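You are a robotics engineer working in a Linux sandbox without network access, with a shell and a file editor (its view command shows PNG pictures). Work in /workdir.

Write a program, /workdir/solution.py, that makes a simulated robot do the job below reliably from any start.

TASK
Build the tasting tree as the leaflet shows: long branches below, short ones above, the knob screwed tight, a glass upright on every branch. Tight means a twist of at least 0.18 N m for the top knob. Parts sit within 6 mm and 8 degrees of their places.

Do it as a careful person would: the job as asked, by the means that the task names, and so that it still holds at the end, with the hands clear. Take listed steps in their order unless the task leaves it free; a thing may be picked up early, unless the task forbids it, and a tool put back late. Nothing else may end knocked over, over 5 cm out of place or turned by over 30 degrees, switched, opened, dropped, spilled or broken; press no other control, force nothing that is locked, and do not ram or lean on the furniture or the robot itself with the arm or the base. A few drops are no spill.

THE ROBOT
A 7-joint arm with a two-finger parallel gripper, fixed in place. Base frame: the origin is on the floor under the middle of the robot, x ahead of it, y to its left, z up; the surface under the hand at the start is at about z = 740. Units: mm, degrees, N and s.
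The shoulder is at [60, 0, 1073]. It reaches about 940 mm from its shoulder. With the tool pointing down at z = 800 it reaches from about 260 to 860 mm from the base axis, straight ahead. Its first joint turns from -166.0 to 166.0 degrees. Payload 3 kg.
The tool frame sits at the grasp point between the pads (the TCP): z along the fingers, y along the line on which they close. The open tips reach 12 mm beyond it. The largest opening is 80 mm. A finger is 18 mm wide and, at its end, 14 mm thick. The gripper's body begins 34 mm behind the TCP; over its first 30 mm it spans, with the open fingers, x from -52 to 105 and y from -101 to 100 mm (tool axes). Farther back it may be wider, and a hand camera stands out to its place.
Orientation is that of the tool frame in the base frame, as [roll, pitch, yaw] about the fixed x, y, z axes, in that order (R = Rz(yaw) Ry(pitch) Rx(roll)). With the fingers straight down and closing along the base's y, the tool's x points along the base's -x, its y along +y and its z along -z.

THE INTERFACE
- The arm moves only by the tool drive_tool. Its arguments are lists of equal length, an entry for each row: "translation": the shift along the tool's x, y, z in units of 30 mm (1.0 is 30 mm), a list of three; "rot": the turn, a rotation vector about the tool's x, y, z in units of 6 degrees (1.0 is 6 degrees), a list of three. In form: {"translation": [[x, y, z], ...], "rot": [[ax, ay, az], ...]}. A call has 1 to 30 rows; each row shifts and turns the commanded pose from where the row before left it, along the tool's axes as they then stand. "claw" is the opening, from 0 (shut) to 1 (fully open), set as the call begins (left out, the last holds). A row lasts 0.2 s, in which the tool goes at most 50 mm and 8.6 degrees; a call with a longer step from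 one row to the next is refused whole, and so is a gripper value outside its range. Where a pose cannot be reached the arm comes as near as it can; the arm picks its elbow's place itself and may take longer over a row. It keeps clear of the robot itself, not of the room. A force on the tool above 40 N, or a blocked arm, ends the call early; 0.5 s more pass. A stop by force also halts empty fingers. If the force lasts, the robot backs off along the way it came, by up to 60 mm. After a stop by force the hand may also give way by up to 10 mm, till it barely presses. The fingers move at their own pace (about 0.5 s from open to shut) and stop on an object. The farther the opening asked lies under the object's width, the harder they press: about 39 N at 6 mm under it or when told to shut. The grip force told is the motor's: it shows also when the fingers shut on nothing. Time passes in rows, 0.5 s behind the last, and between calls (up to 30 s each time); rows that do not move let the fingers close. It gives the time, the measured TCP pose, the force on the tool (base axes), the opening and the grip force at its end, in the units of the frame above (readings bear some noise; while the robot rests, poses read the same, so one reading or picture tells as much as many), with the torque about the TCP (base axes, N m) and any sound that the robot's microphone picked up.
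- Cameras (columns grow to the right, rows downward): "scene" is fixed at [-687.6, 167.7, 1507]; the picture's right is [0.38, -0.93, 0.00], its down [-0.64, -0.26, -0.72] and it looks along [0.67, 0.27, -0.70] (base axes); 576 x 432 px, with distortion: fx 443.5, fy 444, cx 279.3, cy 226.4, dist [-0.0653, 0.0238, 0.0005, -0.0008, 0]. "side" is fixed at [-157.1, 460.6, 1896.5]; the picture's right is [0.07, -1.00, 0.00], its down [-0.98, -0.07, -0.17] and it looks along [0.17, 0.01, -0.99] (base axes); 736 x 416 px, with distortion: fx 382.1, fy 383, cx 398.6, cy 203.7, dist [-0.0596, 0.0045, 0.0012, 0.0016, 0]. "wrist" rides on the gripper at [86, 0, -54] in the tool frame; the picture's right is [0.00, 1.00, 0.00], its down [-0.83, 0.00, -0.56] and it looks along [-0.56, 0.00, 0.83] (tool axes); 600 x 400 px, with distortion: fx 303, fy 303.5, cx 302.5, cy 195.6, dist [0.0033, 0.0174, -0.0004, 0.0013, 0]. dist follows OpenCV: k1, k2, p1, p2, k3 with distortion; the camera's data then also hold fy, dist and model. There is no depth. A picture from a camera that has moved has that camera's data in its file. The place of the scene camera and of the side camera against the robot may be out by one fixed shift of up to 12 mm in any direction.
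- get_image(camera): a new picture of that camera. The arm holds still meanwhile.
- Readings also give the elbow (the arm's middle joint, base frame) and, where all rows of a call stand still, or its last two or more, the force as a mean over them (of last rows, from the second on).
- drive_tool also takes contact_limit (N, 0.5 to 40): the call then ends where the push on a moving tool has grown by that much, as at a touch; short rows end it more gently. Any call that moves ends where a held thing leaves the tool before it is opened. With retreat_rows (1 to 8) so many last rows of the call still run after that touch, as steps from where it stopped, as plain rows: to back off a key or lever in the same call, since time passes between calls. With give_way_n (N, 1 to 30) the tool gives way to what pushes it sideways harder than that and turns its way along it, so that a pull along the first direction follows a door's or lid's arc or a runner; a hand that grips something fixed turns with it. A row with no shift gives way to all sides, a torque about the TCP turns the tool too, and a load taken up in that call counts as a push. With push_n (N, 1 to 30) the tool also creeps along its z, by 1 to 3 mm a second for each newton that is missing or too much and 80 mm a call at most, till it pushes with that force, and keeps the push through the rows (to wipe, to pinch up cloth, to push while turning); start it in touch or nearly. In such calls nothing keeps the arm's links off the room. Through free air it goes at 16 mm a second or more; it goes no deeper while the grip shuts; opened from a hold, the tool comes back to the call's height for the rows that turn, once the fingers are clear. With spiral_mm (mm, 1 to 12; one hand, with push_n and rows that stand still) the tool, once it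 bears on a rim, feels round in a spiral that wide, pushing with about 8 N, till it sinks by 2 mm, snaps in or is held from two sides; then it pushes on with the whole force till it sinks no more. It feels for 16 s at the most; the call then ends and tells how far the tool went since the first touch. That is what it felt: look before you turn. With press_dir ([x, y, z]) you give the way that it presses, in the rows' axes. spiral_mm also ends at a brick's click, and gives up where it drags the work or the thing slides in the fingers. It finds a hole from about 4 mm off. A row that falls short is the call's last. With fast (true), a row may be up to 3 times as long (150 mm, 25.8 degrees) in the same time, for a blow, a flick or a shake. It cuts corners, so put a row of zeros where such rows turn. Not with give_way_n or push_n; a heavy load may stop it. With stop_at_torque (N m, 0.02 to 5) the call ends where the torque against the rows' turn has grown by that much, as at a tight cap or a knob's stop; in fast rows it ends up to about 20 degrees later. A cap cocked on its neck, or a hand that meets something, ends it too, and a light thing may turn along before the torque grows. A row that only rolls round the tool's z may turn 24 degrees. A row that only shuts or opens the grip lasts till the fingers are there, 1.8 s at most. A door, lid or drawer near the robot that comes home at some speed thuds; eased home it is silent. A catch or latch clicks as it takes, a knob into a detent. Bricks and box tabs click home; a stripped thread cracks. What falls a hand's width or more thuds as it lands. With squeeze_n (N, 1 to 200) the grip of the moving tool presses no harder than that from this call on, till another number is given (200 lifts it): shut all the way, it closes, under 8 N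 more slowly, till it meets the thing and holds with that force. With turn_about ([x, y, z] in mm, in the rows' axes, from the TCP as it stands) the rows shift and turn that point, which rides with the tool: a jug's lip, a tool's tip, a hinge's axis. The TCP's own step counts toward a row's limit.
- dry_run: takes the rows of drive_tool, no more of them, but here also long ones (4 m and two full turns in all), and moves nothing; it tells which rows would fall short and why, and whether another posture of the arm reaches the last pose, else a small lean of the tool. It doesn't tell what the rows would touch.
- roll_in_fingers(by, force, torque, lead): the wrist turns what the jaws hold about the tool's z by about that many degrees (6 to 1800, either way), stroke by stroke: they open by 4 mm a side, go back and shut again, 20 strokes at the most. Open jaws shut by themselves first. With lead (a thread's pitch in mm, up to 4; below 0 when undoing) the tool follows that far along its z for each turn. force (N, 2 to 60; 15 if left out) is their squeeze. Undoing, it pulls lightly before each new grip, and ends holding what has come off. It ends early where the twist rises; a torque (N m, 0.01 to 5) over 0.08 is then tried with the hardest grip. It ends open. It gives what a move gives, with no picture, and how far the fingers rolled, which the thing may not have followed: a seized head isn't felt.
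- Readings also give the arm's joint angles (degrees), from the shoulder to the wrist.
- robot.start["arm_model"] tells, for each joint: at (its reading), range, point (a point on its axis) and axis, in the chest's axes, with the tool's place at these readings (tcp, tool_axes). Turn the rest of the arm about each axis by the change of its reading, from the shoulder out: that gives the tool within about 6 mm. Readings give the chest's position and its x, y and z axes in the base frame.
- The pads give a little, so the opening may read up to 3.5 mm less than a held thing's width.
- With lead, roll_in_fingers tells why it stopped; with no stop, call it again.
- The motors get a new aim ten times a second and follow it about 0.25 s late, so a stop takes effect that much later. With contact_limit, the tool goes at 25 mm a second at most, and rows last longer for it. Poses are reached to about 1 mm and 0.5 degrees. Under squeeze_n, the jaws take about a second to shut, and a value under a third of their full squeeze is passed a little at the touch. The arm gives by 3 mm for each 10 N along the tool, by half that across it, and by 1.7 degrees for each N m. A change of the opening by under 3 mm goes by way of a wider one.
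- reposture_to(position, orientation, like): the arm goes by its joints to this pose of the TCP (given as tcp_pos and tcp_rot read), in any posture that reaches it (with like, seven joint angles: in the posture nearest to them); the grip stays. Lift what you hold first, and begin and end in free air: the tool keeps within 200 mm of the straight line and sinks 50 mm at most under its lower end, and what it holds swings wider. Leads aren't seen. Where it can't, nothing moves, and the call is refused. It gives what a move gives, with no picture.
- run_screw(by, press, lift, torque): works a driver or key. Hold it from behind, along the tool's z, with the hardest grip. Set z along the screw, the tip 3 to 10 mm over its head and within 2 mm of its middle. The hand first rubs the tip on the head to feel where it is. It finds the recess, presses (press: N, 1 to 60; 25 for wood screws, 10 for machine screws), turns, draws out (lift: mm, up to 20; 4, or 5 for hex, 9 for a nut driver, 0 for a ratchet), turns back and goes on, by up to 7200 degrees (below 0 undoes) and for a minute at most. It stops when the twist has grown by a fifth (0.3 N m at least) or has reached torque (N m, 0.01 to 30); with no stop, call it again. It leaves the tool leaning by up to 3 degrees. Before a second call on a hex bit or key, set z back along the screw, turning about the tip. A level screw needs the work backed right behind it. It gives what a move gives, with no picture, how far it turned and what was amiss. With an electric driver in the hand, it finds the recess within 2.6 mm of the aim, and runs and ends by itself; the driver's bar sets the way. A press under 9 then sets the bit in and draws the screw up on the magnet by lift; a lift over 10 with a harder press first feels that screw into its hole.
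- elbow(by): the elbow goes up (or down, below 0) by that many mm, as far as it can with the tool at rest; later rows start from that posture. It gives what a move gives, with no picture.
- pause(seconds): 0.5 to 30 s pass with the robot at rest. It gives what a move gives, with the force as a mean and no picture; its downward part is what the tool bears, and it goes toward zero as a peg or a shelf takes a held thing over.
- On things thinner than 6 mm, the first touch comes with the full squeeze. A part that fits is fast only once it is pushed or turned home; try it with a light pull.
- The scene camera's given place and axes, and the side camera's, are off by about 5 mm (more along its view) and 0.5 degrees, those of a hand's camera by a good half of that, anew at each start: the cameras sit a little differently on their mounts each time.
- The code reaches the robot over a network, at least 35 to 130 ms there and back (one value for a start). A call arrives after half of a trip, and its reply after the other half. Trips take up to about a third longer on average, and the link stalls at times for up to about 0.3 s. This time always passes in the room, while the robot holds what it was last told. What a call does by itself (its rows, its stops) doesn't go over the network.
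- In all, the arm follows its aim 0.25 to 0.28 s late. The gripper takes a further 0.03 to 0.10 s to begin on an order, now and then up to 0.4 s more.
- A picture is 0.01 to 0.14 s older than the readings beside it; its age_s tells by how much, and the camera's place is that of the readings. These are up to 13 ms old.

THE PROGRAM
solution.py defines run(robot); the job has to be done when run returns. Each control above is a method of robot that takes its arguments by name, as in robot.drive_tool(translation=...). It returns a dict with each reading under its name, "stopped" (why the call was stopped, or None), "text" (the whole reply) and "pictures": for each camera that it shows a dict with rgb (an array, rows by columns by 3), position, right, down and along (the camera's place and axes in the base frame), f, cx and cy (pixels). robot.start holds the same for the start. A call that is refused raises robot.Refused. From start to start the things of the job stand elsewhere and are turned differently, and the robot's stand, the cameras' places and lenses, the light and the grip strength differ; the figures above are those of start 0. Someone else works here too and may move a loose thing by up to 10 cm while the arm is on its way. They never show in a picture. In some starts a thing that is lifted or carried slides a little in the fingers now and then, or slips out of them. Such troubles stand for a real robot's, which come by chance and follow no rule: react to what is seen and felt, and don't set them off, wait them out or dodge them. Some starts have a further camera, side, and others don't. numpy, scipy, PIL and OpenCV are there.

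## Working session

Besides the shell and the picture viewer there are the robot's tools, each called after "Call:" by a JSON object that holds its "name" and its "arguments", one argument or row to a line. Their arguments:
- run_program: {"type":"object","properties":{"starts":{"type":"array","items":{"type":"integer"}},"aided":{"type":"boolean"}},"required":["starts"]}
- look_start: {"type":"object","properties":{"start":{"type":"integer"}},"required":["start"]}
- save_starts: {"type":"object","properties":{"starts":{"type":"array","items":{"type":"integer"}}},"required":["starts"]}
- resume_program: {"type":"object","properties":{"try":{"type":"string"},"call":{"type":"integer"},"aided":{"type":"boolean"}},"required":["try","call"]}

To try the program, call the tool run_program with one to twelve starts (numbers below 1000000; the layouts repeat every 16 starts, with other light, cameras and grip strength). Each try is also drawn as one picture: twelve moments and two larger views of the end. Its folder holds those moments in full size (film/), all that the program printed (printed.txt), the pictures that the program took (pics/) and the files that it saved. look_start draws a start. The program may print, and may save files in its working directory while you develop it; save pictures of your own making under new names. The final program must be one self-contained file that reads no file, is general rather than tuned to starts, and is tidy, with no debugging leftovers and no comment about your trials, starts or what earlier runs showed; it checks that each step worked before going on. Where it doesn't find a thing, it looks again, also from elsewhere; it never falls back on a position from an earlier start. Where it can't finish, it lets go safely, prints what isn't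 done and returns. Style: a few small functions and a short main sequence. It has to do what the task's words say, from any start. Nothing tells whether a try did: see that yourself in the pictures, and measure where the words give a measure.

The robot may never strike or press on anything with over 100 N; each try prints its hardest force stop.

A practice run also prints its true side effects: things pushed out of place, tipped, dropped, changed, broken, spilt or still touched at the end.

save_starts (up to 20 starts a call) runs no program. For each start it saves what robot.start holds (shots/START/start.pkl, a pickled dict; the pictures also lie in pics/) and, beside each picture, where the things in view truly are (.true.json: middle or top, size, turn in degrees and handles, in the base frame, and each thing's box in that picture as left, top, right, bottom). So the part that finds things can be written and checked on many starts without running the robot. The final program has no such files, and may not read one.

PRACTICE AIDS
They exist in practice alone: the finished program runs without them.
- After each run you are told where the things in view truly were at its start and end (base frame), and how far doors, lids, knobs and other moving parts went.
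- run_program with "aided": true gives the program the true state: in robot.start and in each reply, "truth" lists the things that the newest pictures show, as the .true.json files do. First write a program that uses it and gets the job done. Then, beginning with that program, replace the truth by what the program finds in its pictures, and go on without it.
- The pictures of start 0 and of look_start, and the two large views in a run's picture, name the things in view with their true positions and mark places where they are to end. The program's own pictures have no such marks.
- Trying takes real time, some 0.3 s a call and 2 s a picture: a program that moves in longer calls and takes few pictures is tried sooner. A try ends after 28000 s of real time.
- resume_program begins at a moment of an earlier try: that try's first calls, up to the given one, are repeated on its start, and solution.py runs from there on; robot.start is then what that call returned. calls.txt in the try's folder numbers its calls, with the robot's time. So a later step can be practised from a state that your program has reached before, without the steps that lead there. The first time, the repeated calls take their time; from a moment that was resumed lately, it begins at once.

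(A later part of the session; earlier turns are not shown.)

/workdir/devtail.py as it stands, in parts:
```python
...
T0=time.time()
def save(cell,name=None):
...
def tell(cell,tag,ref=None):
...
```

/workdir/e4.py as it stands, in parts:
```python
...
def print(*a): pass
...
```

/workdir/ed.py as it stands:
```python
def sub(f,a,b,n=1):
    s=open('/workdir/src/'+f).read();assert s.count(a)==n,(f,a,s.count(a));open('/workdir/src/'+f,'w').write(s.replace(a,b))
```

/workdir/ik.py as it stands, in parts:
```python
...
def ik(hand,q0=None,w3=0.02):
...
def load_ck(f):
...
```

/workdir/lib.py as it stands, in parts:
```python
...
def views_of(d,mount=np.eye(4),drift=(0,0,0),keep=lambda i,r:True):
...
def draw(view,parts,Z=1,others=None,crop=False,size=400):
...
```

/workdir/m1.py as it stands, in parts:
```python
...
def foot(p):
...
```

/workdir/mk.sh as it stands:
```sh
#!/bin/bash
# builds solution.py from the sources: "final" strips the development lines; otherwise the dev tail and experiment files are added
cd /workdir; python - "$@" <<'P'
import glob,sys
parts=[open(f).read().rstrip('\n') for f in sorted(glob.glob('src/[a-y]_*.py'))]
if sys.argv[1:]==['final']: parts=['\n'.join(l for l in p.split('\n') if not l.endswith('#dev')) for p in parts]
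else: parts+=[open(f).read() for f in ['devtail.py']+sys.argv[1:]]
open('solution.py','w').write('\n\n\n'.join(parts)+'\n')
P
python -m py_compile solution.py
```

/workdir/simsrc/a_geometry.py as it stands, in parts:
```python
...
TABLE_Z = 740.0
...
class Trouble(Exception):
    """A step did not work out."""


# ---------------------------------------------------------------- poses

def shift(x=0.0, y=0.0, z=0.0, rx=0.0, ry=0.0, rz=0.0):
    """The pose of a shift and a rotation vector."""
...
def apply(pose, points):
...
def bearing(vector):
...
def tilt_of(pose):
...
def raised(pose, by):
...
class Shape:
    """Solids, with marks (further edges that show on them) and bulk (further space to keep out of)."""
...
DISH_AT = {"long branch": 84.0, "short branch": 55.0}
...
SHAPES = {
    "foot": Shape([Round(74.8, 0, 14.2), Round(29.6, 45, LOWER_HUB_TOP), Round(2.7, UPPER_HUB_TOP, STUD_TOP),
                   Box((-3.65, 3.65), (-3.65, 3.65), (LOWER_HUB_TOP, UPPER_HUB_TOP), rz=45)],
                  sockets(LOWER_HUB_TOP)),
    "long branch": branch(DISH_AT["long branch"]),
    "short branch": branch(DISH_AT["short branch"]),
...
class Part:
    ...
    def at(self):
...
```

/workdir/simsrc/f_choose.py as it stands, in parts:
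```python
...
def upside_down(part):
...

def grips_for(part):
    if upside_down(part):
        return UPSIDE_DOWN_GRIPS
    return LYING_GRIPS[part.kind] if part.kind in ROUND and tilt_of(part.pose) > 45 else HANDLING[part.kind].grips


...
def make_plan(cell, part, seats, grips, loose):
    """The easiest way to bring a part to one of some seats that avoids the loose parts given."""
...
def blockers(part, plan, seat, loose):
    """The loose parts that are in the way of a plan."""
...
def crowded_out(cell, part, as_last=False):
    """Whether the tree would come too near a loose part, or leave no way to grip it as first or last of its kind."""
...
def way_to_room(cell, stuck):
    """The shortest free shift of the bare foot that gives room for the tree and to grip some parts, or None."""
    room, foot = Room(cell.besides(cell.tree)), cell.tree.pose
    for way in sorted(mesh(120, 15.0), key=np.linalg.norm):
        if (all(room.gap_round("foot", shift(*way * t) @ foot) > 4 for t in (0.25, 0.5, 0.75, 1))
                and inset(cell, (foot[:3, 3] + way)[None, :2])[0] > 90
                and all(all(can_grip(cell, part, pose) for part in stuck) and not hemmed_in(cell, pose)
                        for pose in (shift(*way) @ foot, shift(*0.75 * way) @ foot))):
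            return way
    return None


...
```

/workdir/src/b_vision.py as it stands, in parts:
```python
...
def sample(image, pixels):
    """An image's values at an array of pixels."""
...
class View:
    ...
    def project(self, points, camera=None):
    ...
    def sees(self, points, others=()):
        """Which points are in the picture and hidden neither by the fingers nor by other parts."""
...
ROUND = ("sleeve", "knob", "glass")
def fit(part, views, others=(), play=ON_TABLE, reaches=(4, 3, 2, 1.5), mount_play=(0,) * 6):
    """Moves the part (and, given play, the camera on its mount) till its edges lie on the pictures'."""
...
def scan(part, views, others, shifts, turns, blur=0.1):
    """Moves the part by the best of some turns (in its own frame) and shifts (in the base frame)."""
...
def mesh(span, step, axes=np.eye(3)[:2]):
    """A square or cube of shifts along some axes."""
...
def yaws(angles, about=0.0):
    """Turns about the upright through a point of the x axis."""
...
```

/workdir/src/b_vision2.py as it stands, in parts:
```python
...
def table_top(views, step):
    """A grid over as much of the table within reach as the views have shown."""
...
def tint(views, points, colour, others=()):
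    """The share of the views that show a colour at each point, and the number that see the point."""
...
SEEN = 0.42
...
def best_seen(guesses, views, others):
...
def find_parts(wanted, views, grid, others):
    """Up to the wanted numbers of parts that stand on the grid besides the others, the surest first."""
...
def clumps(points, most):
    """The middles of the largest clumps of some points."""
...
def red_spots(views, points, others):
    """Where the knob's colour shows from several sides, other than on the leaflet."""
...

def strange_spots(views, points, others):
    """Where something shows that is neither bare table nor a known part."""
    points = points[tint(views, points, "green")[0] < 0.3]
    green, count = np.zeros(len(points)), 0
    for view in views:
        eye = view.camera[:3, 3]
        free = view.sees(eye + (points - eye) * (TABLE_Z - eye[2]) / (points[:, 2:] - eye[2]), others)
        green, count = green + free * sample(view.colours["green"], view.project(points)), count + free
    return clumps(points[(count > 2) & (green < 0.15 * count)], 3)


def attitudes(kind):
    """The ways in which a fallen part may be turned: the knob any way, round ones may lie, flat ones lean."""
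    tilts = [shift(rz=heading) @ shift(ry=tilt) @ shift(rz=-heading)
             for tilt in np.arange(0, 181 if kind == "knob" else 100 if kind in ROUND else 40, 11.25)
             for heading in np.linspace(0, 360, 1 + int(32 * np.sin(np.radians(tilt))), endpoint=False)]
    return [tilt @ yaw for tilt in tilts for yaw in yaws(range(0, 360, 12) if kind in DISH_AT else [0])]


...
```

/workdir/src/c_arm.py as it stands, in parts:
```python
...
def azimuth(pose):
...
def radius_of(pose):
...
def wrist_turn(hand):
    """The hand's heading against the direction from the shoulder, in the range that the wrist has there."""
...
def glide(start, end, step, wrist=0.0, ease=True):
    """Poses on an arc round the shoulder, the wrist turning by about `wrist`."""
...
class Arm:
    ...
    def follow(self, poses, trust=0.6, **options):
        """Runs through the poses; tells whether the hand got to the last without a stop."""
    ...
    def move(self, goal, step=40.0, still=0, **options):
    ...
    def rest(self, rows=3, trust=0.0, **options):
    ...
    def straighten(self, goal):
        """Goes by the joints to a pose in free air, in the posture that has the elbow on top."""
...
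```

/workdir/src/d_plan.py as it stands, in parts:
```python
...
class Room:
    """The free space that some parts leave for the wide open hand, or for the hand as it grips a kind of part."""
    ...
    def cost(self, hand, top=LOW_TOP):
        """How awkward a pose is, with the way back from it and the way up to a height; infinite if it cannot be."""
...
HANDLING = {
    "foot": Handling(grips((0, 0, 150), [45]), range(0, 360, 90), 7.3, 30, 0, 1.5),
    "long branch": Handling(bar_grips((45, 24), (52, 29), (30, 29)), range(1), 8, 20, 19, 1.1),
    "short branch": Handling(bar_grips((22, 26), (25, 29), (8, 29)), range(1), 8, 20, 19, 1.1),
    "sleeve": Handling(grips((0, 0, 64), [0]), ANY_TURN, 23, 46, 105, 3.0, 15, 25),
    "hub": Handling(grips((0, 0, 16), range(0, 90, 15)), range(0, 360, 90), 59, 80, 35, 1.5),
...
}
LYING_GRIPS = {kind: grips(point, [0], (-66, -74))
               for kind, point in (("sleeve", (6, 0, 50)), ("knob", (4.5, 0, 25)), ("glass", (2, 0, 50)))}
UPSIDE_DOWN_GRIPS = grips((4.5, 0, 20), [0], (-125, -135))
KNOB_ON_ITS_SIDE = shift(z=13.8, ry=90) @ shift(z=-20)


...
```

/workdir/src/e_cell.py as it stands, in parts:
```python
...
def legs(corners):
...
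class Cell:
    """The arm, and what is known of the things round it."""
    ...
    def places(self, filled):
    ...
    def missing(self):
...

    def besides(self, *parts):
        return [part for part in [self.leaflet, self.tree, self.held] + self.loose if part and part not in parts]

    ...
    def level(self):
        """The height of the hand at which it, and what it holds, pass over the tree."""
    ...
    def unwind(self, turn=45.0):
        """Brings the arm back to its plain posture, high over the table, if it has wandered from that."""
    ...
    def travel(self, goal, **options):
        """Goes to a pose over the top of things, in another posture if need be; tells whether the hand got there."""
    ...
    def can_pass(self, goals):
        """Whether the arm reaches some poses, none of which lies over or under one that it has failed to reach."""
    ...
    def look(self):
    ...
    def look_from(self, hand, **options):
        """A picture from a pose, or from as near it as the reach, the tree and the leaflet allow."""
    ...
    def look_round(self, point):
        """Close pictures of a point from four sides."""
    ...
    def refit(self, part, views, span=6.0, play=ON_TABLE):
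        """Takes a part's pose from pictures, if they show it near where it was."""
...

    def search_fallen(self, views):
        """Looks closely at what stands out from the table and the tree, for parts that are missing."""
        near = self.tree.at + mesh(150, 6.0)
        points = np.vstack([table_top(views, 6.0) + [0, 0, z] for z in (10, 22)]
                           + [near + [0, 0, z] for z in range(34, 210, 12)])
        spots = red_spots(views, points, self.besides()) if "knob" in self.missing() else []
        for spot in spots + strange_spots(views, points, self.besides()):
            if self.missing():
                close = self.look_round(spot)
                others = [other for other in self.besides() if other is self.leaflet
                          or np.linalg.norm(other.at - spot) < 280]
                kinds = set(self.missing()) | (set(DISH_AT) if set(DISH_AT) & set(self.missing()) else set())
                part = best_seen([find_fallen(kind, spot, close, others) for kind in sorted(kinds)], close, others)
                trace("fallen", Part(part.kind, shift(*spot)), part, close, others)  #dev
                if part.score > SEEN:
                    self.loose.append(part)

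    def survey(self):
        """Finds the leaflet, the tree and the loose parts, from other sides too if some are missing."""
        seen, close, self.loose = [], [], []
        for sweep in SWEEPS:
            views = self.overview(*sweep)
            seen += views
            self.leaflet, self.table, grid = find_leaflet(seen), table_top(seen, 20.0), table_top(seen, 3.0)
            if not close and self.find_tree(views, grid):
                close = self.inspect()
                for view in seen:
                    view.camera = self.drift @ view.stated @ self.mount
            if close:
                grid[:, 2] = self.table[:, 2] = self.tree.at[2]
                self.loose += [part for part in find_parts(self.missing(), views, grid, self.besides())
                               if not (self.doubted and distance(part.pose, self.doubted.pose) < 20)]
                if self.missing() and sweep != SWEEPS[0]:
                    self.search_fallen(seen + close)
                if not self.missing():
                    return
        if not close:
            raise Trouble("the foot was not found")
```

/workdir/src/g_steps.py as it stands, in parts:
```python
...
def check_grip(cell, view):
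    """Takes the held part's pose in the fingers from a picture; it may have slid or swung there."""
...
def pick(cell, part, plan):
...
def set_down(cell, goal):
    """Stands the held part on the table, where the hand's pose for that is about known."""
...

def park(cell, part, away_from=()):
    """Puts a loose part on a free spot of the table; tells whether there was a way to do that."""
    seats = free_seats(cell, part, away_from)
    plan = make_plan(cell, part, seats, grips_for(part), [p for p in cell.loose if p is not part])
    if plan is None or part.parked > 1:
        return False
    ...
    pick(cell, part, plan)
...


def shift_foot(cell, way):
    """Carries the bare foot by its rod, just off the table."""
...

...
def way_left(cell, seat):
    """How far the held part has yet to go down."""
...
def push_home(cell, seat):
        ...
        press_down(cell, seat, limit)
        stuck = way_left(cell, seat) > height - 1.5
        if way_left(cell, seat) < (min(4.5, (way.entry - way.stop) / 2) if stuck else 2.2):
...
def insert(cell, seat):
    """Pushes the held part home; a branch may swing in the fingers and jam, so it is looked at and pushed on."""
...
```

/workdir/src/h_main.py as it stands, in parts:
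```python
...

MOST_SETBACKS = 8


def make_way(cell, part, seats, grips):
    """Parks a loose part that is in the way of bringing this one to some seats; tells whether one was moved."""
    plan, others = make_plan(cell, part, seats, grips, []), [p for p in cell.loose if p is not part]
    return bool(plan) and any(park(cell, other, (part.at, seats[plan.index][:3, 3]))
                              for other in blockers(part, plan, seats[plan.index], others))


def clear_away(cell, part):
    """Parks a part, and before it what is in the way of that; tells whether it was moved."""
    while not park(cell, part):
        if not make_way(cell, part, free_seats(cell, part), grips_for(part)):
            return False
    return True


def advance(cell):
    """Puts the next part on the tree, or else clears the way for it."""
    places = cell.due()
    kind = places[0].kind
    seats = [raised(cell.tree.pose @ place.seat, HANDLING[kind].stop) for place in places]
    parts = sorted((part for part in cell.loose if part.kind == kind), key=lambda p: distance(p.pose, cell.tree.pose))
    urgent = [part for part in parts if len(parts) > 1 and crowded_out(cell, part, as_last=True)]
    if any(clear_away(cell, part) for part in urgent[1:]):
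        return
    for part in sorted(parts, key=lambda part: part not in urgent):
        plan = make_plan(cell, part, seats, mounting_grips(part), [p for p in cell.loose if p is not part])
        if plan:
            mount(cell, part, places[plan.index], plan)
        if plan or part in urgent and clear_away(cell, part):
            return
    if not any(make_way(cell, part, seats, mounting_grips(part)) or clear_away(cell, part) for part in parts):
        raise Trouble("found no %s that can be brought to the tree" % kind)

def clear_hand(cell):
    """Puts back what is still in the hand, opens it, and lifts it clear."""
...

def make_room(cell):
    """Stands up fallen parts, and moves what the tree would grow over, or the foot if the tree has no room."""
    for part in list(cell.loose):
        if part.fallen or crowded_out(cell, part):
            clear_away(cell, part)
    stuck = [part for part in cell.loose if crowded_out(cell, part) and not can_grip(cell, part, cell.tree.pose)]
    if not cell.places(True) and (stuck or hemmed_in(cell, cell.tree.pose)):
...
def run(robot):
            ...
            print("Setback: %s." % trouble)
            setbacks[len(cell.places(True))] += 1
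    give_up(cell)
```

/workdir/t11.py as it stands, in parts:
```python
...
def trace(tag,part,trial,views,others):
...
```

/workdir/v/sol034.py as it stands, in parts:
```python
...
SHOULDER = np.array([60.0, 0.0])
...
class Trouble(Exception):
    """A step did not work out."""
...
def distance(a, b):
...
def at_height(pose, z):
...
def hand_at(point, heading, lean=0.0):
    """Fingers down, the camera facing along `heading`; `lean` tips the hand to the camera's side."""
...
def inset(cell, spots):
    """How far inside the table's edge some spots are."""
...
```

```bash
cd /workdir; cp -r src src_old6; python - <<'E'
from ed import sub
sub('a_geometry.py','''    """A step did not work out."""
''','''    """A step did not work out."""


class Impasse(Trouble):
    """No way was found to do a step."""
''')
sub('g_steps.py','stuck = way_left(cell, seat) > height - 1.5','stuck = way_left(cell, seat) > height - 6')
# ---- vision
s=open('src/b_vision2.py').read()
a=s.index('def strange_spots');b=s.index('def attitudes')
s=s[:a]+'''def inset(table, spots):
    """How far inside the table's edge some spots are."""
    edges = ConvexHull(table[:, :2]).equations
    return -(spots[:, :2] @ edges[:, :2].T + edges[:, 2]).max(1)


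def strange_spots(views, points, table, others):
    """Where something that is not a known part hides the table."""
    points = points[tint(views, points, "green")[0] < 0.3]
    green, count = np.zeros(len(points)), 0
    for view in views:
        eye = view.camera[:3, 3]
        behind = eye + (points - eye) * (TABLE_Z - eye[2]) / (points[:, 2:] - eye[2])
        free = view.sees(behind, others) & (inset(table, behind) > 0)
        green, count = green + free * sample(view.colours["green"], view.project(points)), count + free
    return clumps(points[(count > 2) & (green < 0.15 * count)], 3)


def at_rest(kind, roll):
    """The pose in which a part, rolled about its x axis, rests lowest on a level plane through the origin."""
    cloud = SHAPES[kind].cloud
    poses = [shift(ry=pitch) @ shift(rx=roll) @ shift(*-cloud.mean(0)) for pitch in range(-24, 25, 2)]
    lowest = [apply(pose, cloud)[:, 2].min() for pose in poses]
    return raised(poses[np.argmax(lowest)], -max(lowest))


'''+s[b:]
a=s.index('def attitudes')
s=s[:a]+'''def resting_poses(kind, spot):
    """The poses in which a part may lie on a spot of the table, and the shifts to try on each."""
    rests = [at_rest(kind, roll) for roll in range(0, 360 if kind in DISH_AT else 181, 12)]
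    return [shift(*spot, rz=heading) @ rest for rest in rests for heading in range(0, 360, 12)], mesh(28, 4)


def leaning_poses(kind, spot):
    """The poses in which a part may lean on other things, and the shifts to try on each."""
    tilts = [shift(rz=heading) @ shift(ry=tilt) @ shift(rz=-heading)
             for tilt in np.arange(0, 181 if kind == "knob" else 100 if kind in ROUND else 40, 11.25)
             for heading in np.linspace(0, 360, 1 + int(32 * np.sin(np.radians(tilt))), endpoint=False)]
    turns = [yaw @ shift(*-SHAPES[kind].cloud.mean(0)) for yaw in yaws(range(0, 360, 12) if kind in DISH_AT else [0])]
    return [shift(*spot) @ tilt @ turn for tilt in tilts for turn in turns], mesh(20, 4, np.eye(3))


def knob_guess(poses, shifts, views, others):
    """The knob in the pose in which its head covers most red and its stem most brass."""
    stem, head = SHAPES["knob"].solids
    scores = np.zeros((len(poses), len(shifts)))
    for score, pose in zip(scores, poses):
        for solid, cover, colour in ((stem, head, "brass"), (head, stem, "red")):
            points, screens = apply(pose, solid.cloud()[::3]), others + [Part("knob", pose, Shape([cover]))]
            shown = np.hstack([sample(view.colours[colour], view.project(
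                points[view.sees(points, screens)] + shifts[:, None])) for view in views])
            score += shown.sum(1) / (shown.shape[1] + 2)
    turn, place = np.unravel_index(scores.argmax(), scores.shape)
    return Part("knob", shift(*shifts[place]) @ poses[turn])


def fallen_guesses(kind, poses, shifts, views, others):
    """A few parts near the best of some poses, fitted freely to close pictures."""
    if kind == "knob":
        guesses = [knob_guess(poses, shifts, views, others)]
    else:
        guesses = [Part(kind, np.eye(4)) for _ in range(7)]
        for first, guess in enumerate(guesses):
            scan(guess, views, [], shifts, poses[first::7], blur=2.5)
    for guess in guesses:
        fit(guess, views, others, (10,) * 6, reaches=(10, 8, 6, 4, 3))
        if kind == "hub":
            scan(guess, views, others, mesh(0, 1), yaws(range(0, 90, 3)))
        fit(guess, views, others, (3,) * 6)
    return guesses


def find_fallen(kinds, spot, level, views, others):
    """The part near a spot that close pictures show best, however it lies; the table is at the level given."""
    guesses = []
    for trials, place in ((resting_poses, np.r_[spot[:2], level]), (leaning_poses, spot)):
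        guesses += [guess for kind in kinds for guess in fallen_guesses(kind, *trials(kind, place), views, others)]
        part = best_seen(guesses, views, others)
        if part.score > 0.55:
            break
    part.fallen = tilt_of(part.pose) > 4 or part.at[2] > level + 3
    if not part.fallen:
        part.pose = shift(*part.at[:2], level, rz=bearing(part.pose[:3, 0]))
    elif part.kind in ROUND:
        part.pose = shift(*part.at, rz=bearing(part.pose[:3, 2])) @ shift(ry=tilt_of(part.pose))
    return part
'''
open('src/b_vision2.py','w').write(s)
# ---- cell
s=open('src/e_cell.py').read()
a=s.index('    def search_fallen');b=s.index('    def survey')
s=s[:a]+'''    def examine(self, spot):
        """Looks closely at a spot, and takes note of a missing part that lies there."""
        views = self.look_round(spot)
        others = [other for other in self.besides() if other is self.leaflet or np.linalg.norm(other.at - spot) < 280]
        kinds = set(self.missing()) | (set(DISH_AT) if set(DISH_AT) & set(self.missing()) else set())
        part = find_fallen(sorted(kinds), spot, self.tree.at[2], views, others)
        trace("fallen", Part(part.kind, shift(*spot)), part, views, others)  #dev
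        if part.score > SEEN and part.kind in self.missing():
            self.loose.append(part)

    def search_fallen(self, views):
        """Examines what stands out from the table and the tree, as long as parts are missing."""
        near = self.tree.at + mesh(150, 6.0)
        points = np.vstack([table_top(views, 6.0) + [0, 0, z] for z in (10, 22)]
                           + [near + [0, 0, z] for z in range(34, 210, 12)])
        spots = red_spots(views, points, self.besides()) if "knob" in self.missing() else []
        for spot in spots + strange_spots(views, points, self.table, self.besides()):
            if self.missing():
                self.examine(spot)

'''+s[b:]
open('src/e_cell.py','w').write(s)
E
sed -n '/def examine/,/def survey/p' src_old6/e_cell.py src/e_cell.py | head -5; grep -n "is_other_length\|def best_seen" src/*.py
```

```text
    def examine(self, spot):
        """Looks closely at a spot, and takes note of a missing part that lies there."""
        views = self.look_round(spot)
        others = [other for other in self.besides() if other is self.leaflet or np.linalg.norm(other.at - spot) < 280]
        kinds = set(self.missing()) | (set(DISH_AT) if set(DISH_AT) & set(self.missing()) else set())
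src/b_vision2.py:110:def best_seen(guesses, views, others):
src/b_vision2.py:114:def is_other_length(part, views, others):
src/g_steps.py:50:    if not cell.refit(part, views) or part.kind in DISH_AT and is_other_length(part, views, cell.besides(part)):
```

```bash
cd /workdir; python - <<'E'
from ed import sub
sub('e_cell.py','if part.score > SEEN and part.kind in self.missing():','if part.score > SEEN:')
sub('d_plan.py','''LYING_GRIPS = {kind: grips(point, [0], (-66, -74))
               for kind, point in (("sleeve", (6, 0, 50)), ("knob", (4.5, 0, 25)), ("glass", (2, 0, 50)))}
UPSIDE_DOWN_GRIPS = grips((4.5, 0, 20), [0], (-125, -135))
KNOB_ON_ITS_SIDE = shift(z=13.8, ry=90) @ shift(z=-20)
''','''WAISTS = {"sleeve": (6, 0, 50), "knob": (4.5, 0, 25), "glass": (2, 0, 50)}
RAISING_GRIPS = {kind: grips(point, [0], (-66, -74, -56)) for kind, point in WAISTS.items()}
LEVEL_GRIPS = {kind: grips(point, [0], (-90, -105, -120)) + grips(point, [180], (90, 105, 70))
               for kind, point in WAISTS.items()}
UPSIDE_DOWN_GRIPS = grips((4.5, 0, 20), [0], (-125, -135))
ON_ITS_SIDE = {"sleeve": shift(-35, 0, 11.9, ry=90), "knob": shift(-20, 0, 13.8, ry=90),
               "glass": shift(-40, 0, 19.1, ry=84.2)}
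''')
sub('f_choose.py','''def grips_for(part):
    if upside_down(part):
        return UPSIDE_DOWN_GRIPS
    return LYING_GRIPS[part.kind] if part.kind in ROUND and tilt_of(part.pose) > 45 else HANDLING[part.kind].grips
''','''def lying(part):
    return tilt_of(part.pose) > 45


def grips_for(part):
    if upside_down(part):
        return UPSIDE_DOWN_GRIPS
    return RAISING_GRIPS[part.kind] if part.kind in ROUND and lying(part) else HANDLING[part.kind].grips
''')
sub('f_choose.py','inset(cell, (foot[:3, 3] + way)[None, :2])[0] > 90','inset(cell.table, (foot[:3, 3] + way)[None])[0] > 90')
s=open('src/f_choose.py').read()
a=s.index('def inset(')
s=s[:a]+'''def free_spot(cell, part, away_from):
    """A roomy spot of the table, well away from some points, from which a part is easy to fetch; x points outwards."""
    spots = cell.table[:, :2]
    radius, angle = np.hypot(*(spots - SHOULDER).T), bearing((spots - SHOULDER).T)
    room = KDTree(np.vstack([other.cloud[:, :2] for other in cell.besides(part)])).query(spots)[0]
    merit = np.minimum(room, 150) - 0.03 * np.hypot(*(spots - part.at[:2]).T) - 0.1 * np.abs(radius - 600)
    for point in (cell.tree.at, *away_from):
        merit -= np.maximum(270 - np.hypot(*(spots - point[:2]).T), 0)
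    merit[(inset(cell.table, spots) < 75) | (radius < 370) | (radius > 740) | (angle > 118)] = -np.inf
    return shift(*cell.table[merit.argmax()], rz=angle[merit.argmax()])


def parkings(cell, part, away_from=()):
    """Seats on a free spot with the grips for them: upright, or else on its side and handy to be stood up."""
    spot = free_spot(cell, part, away_from)
    if part.kind in DISH_AT:
        middle = shift(-0.6 * DISH_AT[part.kind])
        return [([spot @ turn @ middle for turn in yaws(range(120, 361, 30))], grips_for(part))]
    if not (part.kind in ROUND and lying(part)):
        return [([spot], grips_for(part))]
    on_its_side = [spot @ turn @ ON_ITS_SIDE[part.kind] for turn in yaws(range(-30, 181, 30))]
    if upside_down(part):
        return [(on_its_side, UPSIDE_DOWN_GRIPS)]
    return [([spot], grips_for(part)), (on_its_side[3:], LEVEL_GRIPS[part.kind])]


def tipping_stroke(cell, part, loose):
    """The way for the shut fingers that tips a flat part from its edge onto its base, or None."""
    middle, face = apply(part.pose, [DISH_AT.get(part.kind, 0), 0, 6]), bearing(part.pose[:3, 2])
    points = apply(shift(*middle[:2], cell.tree.at[2], rz=face), [(55, 0, 34), (15, 0, 48), (-25, 0, 48), (-62, 0, 48)])
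    strokes = [[hand_at(point, face + turn, lean) for point in points]
               for lean in (0, -20, 20) for turn in range(0, 360, 45)]
    room = Room([cell.leaflet, cell.tree] + loose, "short branch")
    costs = [max(room.cost(hand) for hand in stroke) + index / 8 for index, stroke in enumerate(strokes)]
    for index in np.argsort(costs)[:4]:
        if costs[index] < np.inf and cell.can_pass([at_height(strokes[index][0], cell.level())] + strokes[index]):
            return strokes[index]
    return None
'''
open('src/f_choose.py','w').write(s)
s=open('src/g_steps.py').read()
a=s.index('def park(');b=s.index('def shift_foot')
s=s[:a]+'''def move_to(cell, part, seat, plan):
    print("Moving a %s to a free spot." % part.kind)
    pick(cell, part, plan)
    if part.fallen:
        check_grip(cell, cell.look_from(raised(seat @ cell.grip, 85)))
    set_down(cell, seat @ cell.grip)
    part.pose, part.fallen, part.parked = seat, tilt_of(seat) > 45, part.parked + 1
    cell.loose.append(part)
    if not cell.refit(part, [cell.look()]):
        raise Trouble("the %s did not stay where it was put" % part.kind)


def park(cell, part, away_from=()):
    """Puts a loose part on a free spot of the table; tells whether there was a way to do that."""
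    for seats, grips in parkings(cell, part, away_from) if part.parked < 3 else []:
        plan = make_plan(cell, part, seats, grips, cell.others(part))
        if plan:
            move_to(cell, part, seats[plan.index] @ plan.turn, plan)
            return True
    return False


def tip_over(cell, part, stroke):
    """Pushes a flat part that stands on its edge till it falls on its base, and sees where it has come to lie."""
    print("Tipping a %s onto its base." % part.kind)
    arm = cell.arm
    if not cell.travel(raised(stroke[0], 45), claw=0.0):
        raise Trouble("the %s is out of reach" % part.kind)
    stroke = [arm.aim] + stroke
    arm.follow([pose for a, b in zip(stroke, stroke[1:]) for pose in glide(a, b, 5.0, ease=False)], contact_limit=8)
    tell(cell, "tipped", stroke[-1])  #dev
    arm.move(raised(arm.aim, 30), 5.0)
    cell.loose.remove(part)
    cell.examine(apply(part.pose, part.shape.cloud.mean(0) - [0, 0, 15]))


'''+s[b:]
open('src/g_steps.py','w').write(s)
sub('e_cell.py','''    def besides(self, *parts):''','''    def others(self, part):
        return [other for other in self.loose if other is not part]

    def besides(self, *parts):''')
s=open('src/h_main.py').read()
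a=s.index('def make_way');b=s.index('def advance')
s=s[:a]+'''def make_way(cell, part, seats, grips):
    """Parks a loose part that is in the way of bringing this one to some seats; tells whether one was moved."""
    plan = make_plan(cell, part, seats, grips, [])
    return bool(plan) and any(park(cell, other, (part.at, seats[plan.index][:3, 3]))
                              for other in blockers(part, plan, seats[plan.index], cell.others(part)))


def clear_away(cell, part):
    """Parks a part, and before it what is in the way of that; tells whether it was moved."""
    while not park(cell, part):
        if not any(make_way(cell, part, seats, grips) for seats, grips in parkings(cell, part)):
            return False
    return True


def stand_up(cell, part):
    """Brings a fallen part nearer to standing upright on the table; tells whether there was a way to do that."""
    if part.kind in ROUND or not lying(part):
        return clear_away(cell, part)
    for other in sorted(cell.others(part), key=lambda other: distance(other.pose, part.pose))[:3]:
        if not tipping_stroke(cell, part, cell.others(part)):
            park(cell, other, [part.at])
    stroke = tipping_stroke(cell, part, cell.others(part))
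    if stroke:
        tip_over(cell, part, stroke)
    return bool(stroke)


'''+s[b:]
s=s.replace('[p for p in cell.loose if p is not part]','cell.others(part)')
s=s.replace('''        raise Trouble("found no %s that''','''        raise Impasse("found no %s that''')
s=s.replace('''    for part in list(cell.loose):
        if part.fallen or crowded_out(cell, part):
            clear_away(cell, part)
''','''    for _ in range(5):
        if not any(stand_up(cell, part) for part in cell.loose if part.fallen):
            break
    for part in list(cell.loose):
        if not part.fallen and crowded_out(cell, part):
            clear_away(cell, part)
''')
s=s.replace("setbacks[len(cell.places(True))] += 1","setbacks[len(cell.places(True))] += 3 if isinstance(trouble, Impasse) else 1")
s=s.replace("MOST_SETBACKS = 8","MOST_SETBACKS = 10")
open('src/h_main.py','w').write(s)
E
grep -n "free_seats\|LYING_GRIPS\|KNOB_ON\|inset(" src/*.py sim*.py x_scen.py
cat > t13.py <<'E'
exec(open('/workdir/lib.py').read());exec(open('/workdir/ik.py').read())
import time
d='runs/037_start50';c=load_ck(d+'/p10_417.ck')
V,L=views_of(d,c.mount,c.drift[:3,3],keep=lambda i,r:330<i<385)
print([(v.call,round(v.hand[2,3])) for v in V])
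k=[i for i,v in enumerate(V) if v.hand[2,3]<960][0];views=V[:k];close=V[k:k+4]
near=c.tree.at+mesh(150,6.0)
points=np.vstack([table_top(views,6.0)+[0,0,z] for z in (10,22)]+[near+[0,0,z] for z in range(34,210,12)])
sp=strange_spots(views,points,c.table,c.besides());print(sp)
t=time.time();p=find_fallen(sorted(DISH_AT),sp[0],c.tree.at[2],close,[c.leaflet]);print(time.time()-t,p.kind,p.score,p.at,tilt_of(p.pose),p.cloud[:,2].min(),radius_of(p.pose),azimuth(p.pose))
cv2.imwrite('v/a.png',np.hstack([draw(v,[p],others=[],crop=True,size=300) for v in close]))
c.can_pass=lambda g:True
s=tipping_stroke(c,p,c.loose);print([h[:3,3] for h in s],wrist_turn(s[0]))
E
python t13.py
```

```text
src/b_vision2.py:173:def inset(table, spots):
src/b_vision2.py:186:        free = view.sees(behind, others) & (inset(table, behind) > 0)
src/f_choose.py:108:                and inset(cell.table, (foot[:3, 3] + way)[None])[0] > 90
src/f_choose.py:123:    merit[(inset(cell.table, spots) < 75) | (radius < 370) | (radius > 740) | (angle > 118)] = -np.inf
x_scen.py:10:    spot=free_seats(cell,part)[0][:3,3].copy();spot[2]=cell.tree.at[2]
x_scen.py:22:        ways=[w for w in sorted(mesh(75,15.),key=lambda w:-np.linalg.norm(w)) if np.linalg.norm(w)<80 and all(room.gap_round('foot',shift(*w*t)@foot)>6 for t in (.25,.5,.75,1)) and inset(cell,(foot[:3,3]+w)[None,:2])[0]>90]
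[(332, 1184), (334, 1185), (336, 1186), (338, 1184), (341, 992), (343, 1002), (345, 993), (347, 1001), (349, 1186), (351, 1185), (353, 1185), (355, 1186), (357, 909), (359, 919), (361, 910), (363, 918), (366, 912), (368, 920), (370, 912), (372, 921), (375, 912), (377, 919), (379, 911), (381, 921), (384, 1184)]
[array([ 63.36, 681.53, 756.45]), array([412.9 , 379.73, 778.58]), array([524.  , 760.25, 759.  ])]
34.74282145500183 short branch 0.6013273197992335 [ 30.81 699.95 744.83] 90.31450023209065 739.4437110769868 700.5602079440424 92.38813773725593
[array([ 66.22, 628.32, 774.92]), array([ 75.77, 667.17, 788.92]), array([ 85.32, 706.01, 788.92]), array([ 94.15, 741.94, 788.92])] 31.757472118531325
```

View /workdir/v/a.png

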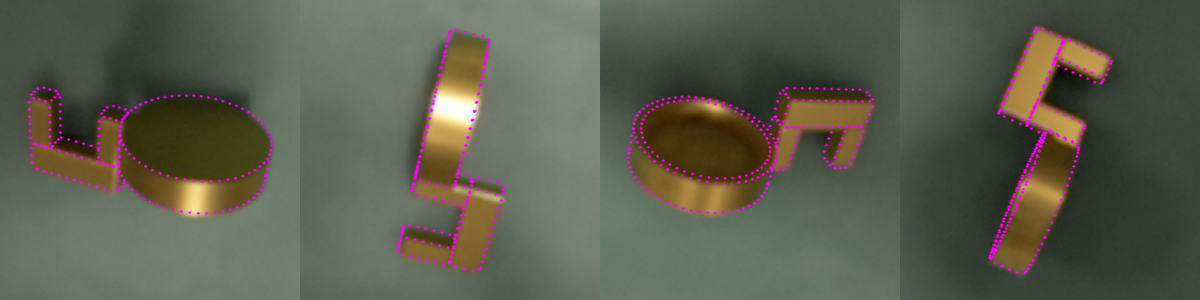

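```bash
cd /workdir; python - <<'E'
from ed import sub
sub('h_main.py','''stand_up(cell, part) for part in cell.loose if part.fallen''','''stand_up(cell, part) for part in list(cell.loose) if part.fallen''')
s=open('src/h_main.py').read()
a=s.index('def make_room');b=s.index('    for part in list(cell.loose):\n        if not part.fallen')
s=s[:a]+'''def stand_all_up(cell):
    for _ in range(5):
        if not any(stand_up(cell, part) for part in list(cell.loose) if part.fallen):
            return


def make_room(cell):
    """Moves what the tree would grow over, or the foot if the tree has no room."""
'''+s[b:]
s=s.replace('''    make_room(cell)
    while cell.due''','''    stand_all_up(cell)
    make_room(cell)
    while cell.due''')
open('src/h_main.py','w').write(s)
E
cat > x_drop.py <<'E'
import random
def state(cell): print('STATE',[(p.kind,round(tilt_of(p.pose))) for p in cell.loose if p.fallen],dict(cell.missing()),'real',round(time.time()-T0))
def drop(cell,kind,mode):
    for part in [p for p in cell.loose if p.kind==kind and not p.fallen]:
        spot=free_spot(cell,part,());az=azimuth(spot)
        plan=make_plan(cell,part,parkings(cell,part)[0][0],[g for g in grips_for(part) if g[2,2]<-.9],cell.others(part))
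        if plan: break
    else: print('no part');return
    pick(cell,part,plan);pt=spot[:3,3]+[0,0,190]
    if mode=='side': goal=hand_at(pt,az+90)@shift(rx=80);goal=goal if goal[:2,2]@spot[:2,0]>0 else hand_at(pt,az+90)@shift(rx=-80)
    elif mode=='end': goal=hand_at(pt,az,-85)
    elif mode=='flat': goal=hand_at(pt+[0,0,40],az+50)
    elif mode=='out':
        pt=apply(spot,[min(740-radius_of(spot),120),0,45]);goal=hand_at(pt,az,25)@shift(ry=0)
    cell.travel(goal);cell.arm.rest(4,claw=HANDLING[kind].opening/80+.1*(kind!='hub'));cell.held=None
    cell.arm.follow(legs([cell.arm.aim,raised(cell.arm.aim,60)]));cell.arm.straighten(hand_at(apply(spot,[-60,0,350]),az+45))
    views=cell.look_round(spot[:3,3]+[0,0,130])
    cell.loose+=find_parts(cell.missing(),views,table_top(views,3.0)*[1,1,0]+[0,0,cell.tree.at[2]],cell.besides())
    if cell.missing(): cell.search_fallen(views)
def run(robot):
    robot=devlog.Rec(robot);cell=Cell(robot);random.seed(robot.start['pictures']['wrist']['f'])
    cases=[('short branch','side'),('long branch','side'),('short branch','end'),('long branch','end'),('glass','end'),('hub','side'),('knob','flat'),('sleeve','end')]
    k=random.randrange(len(cases));cases=cases[:4][k%4:]+cases[:4][:k%4];cases.insert(2,random.choice([('glass','end'),('hub','side')]));cases+=[('glass','end'),('knob','flat'),('sleeve','end')]
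    cell.survey()
    for kind,mode in cases:
        if time.time()-T0>1350: break
        print('DROP',kind,mode)
        try:
            drop(cell,kind,mode);state(cell);save(cell);stand_all_up(cell);state(cell)
        except (Trouble,robot.Refused) as t:
            print('Setback',t);clear_hand(cell);cell.unwind()
            try: cell.survey();state(cell);stand_all_up(cell);state(cell)
            except Trouble as t: print('Setback',t);clear_hand(cell)
        cell.loose=[p for p in cell.loose]
E
./mk.sh x_drop.py
```

```text
(no output)
```

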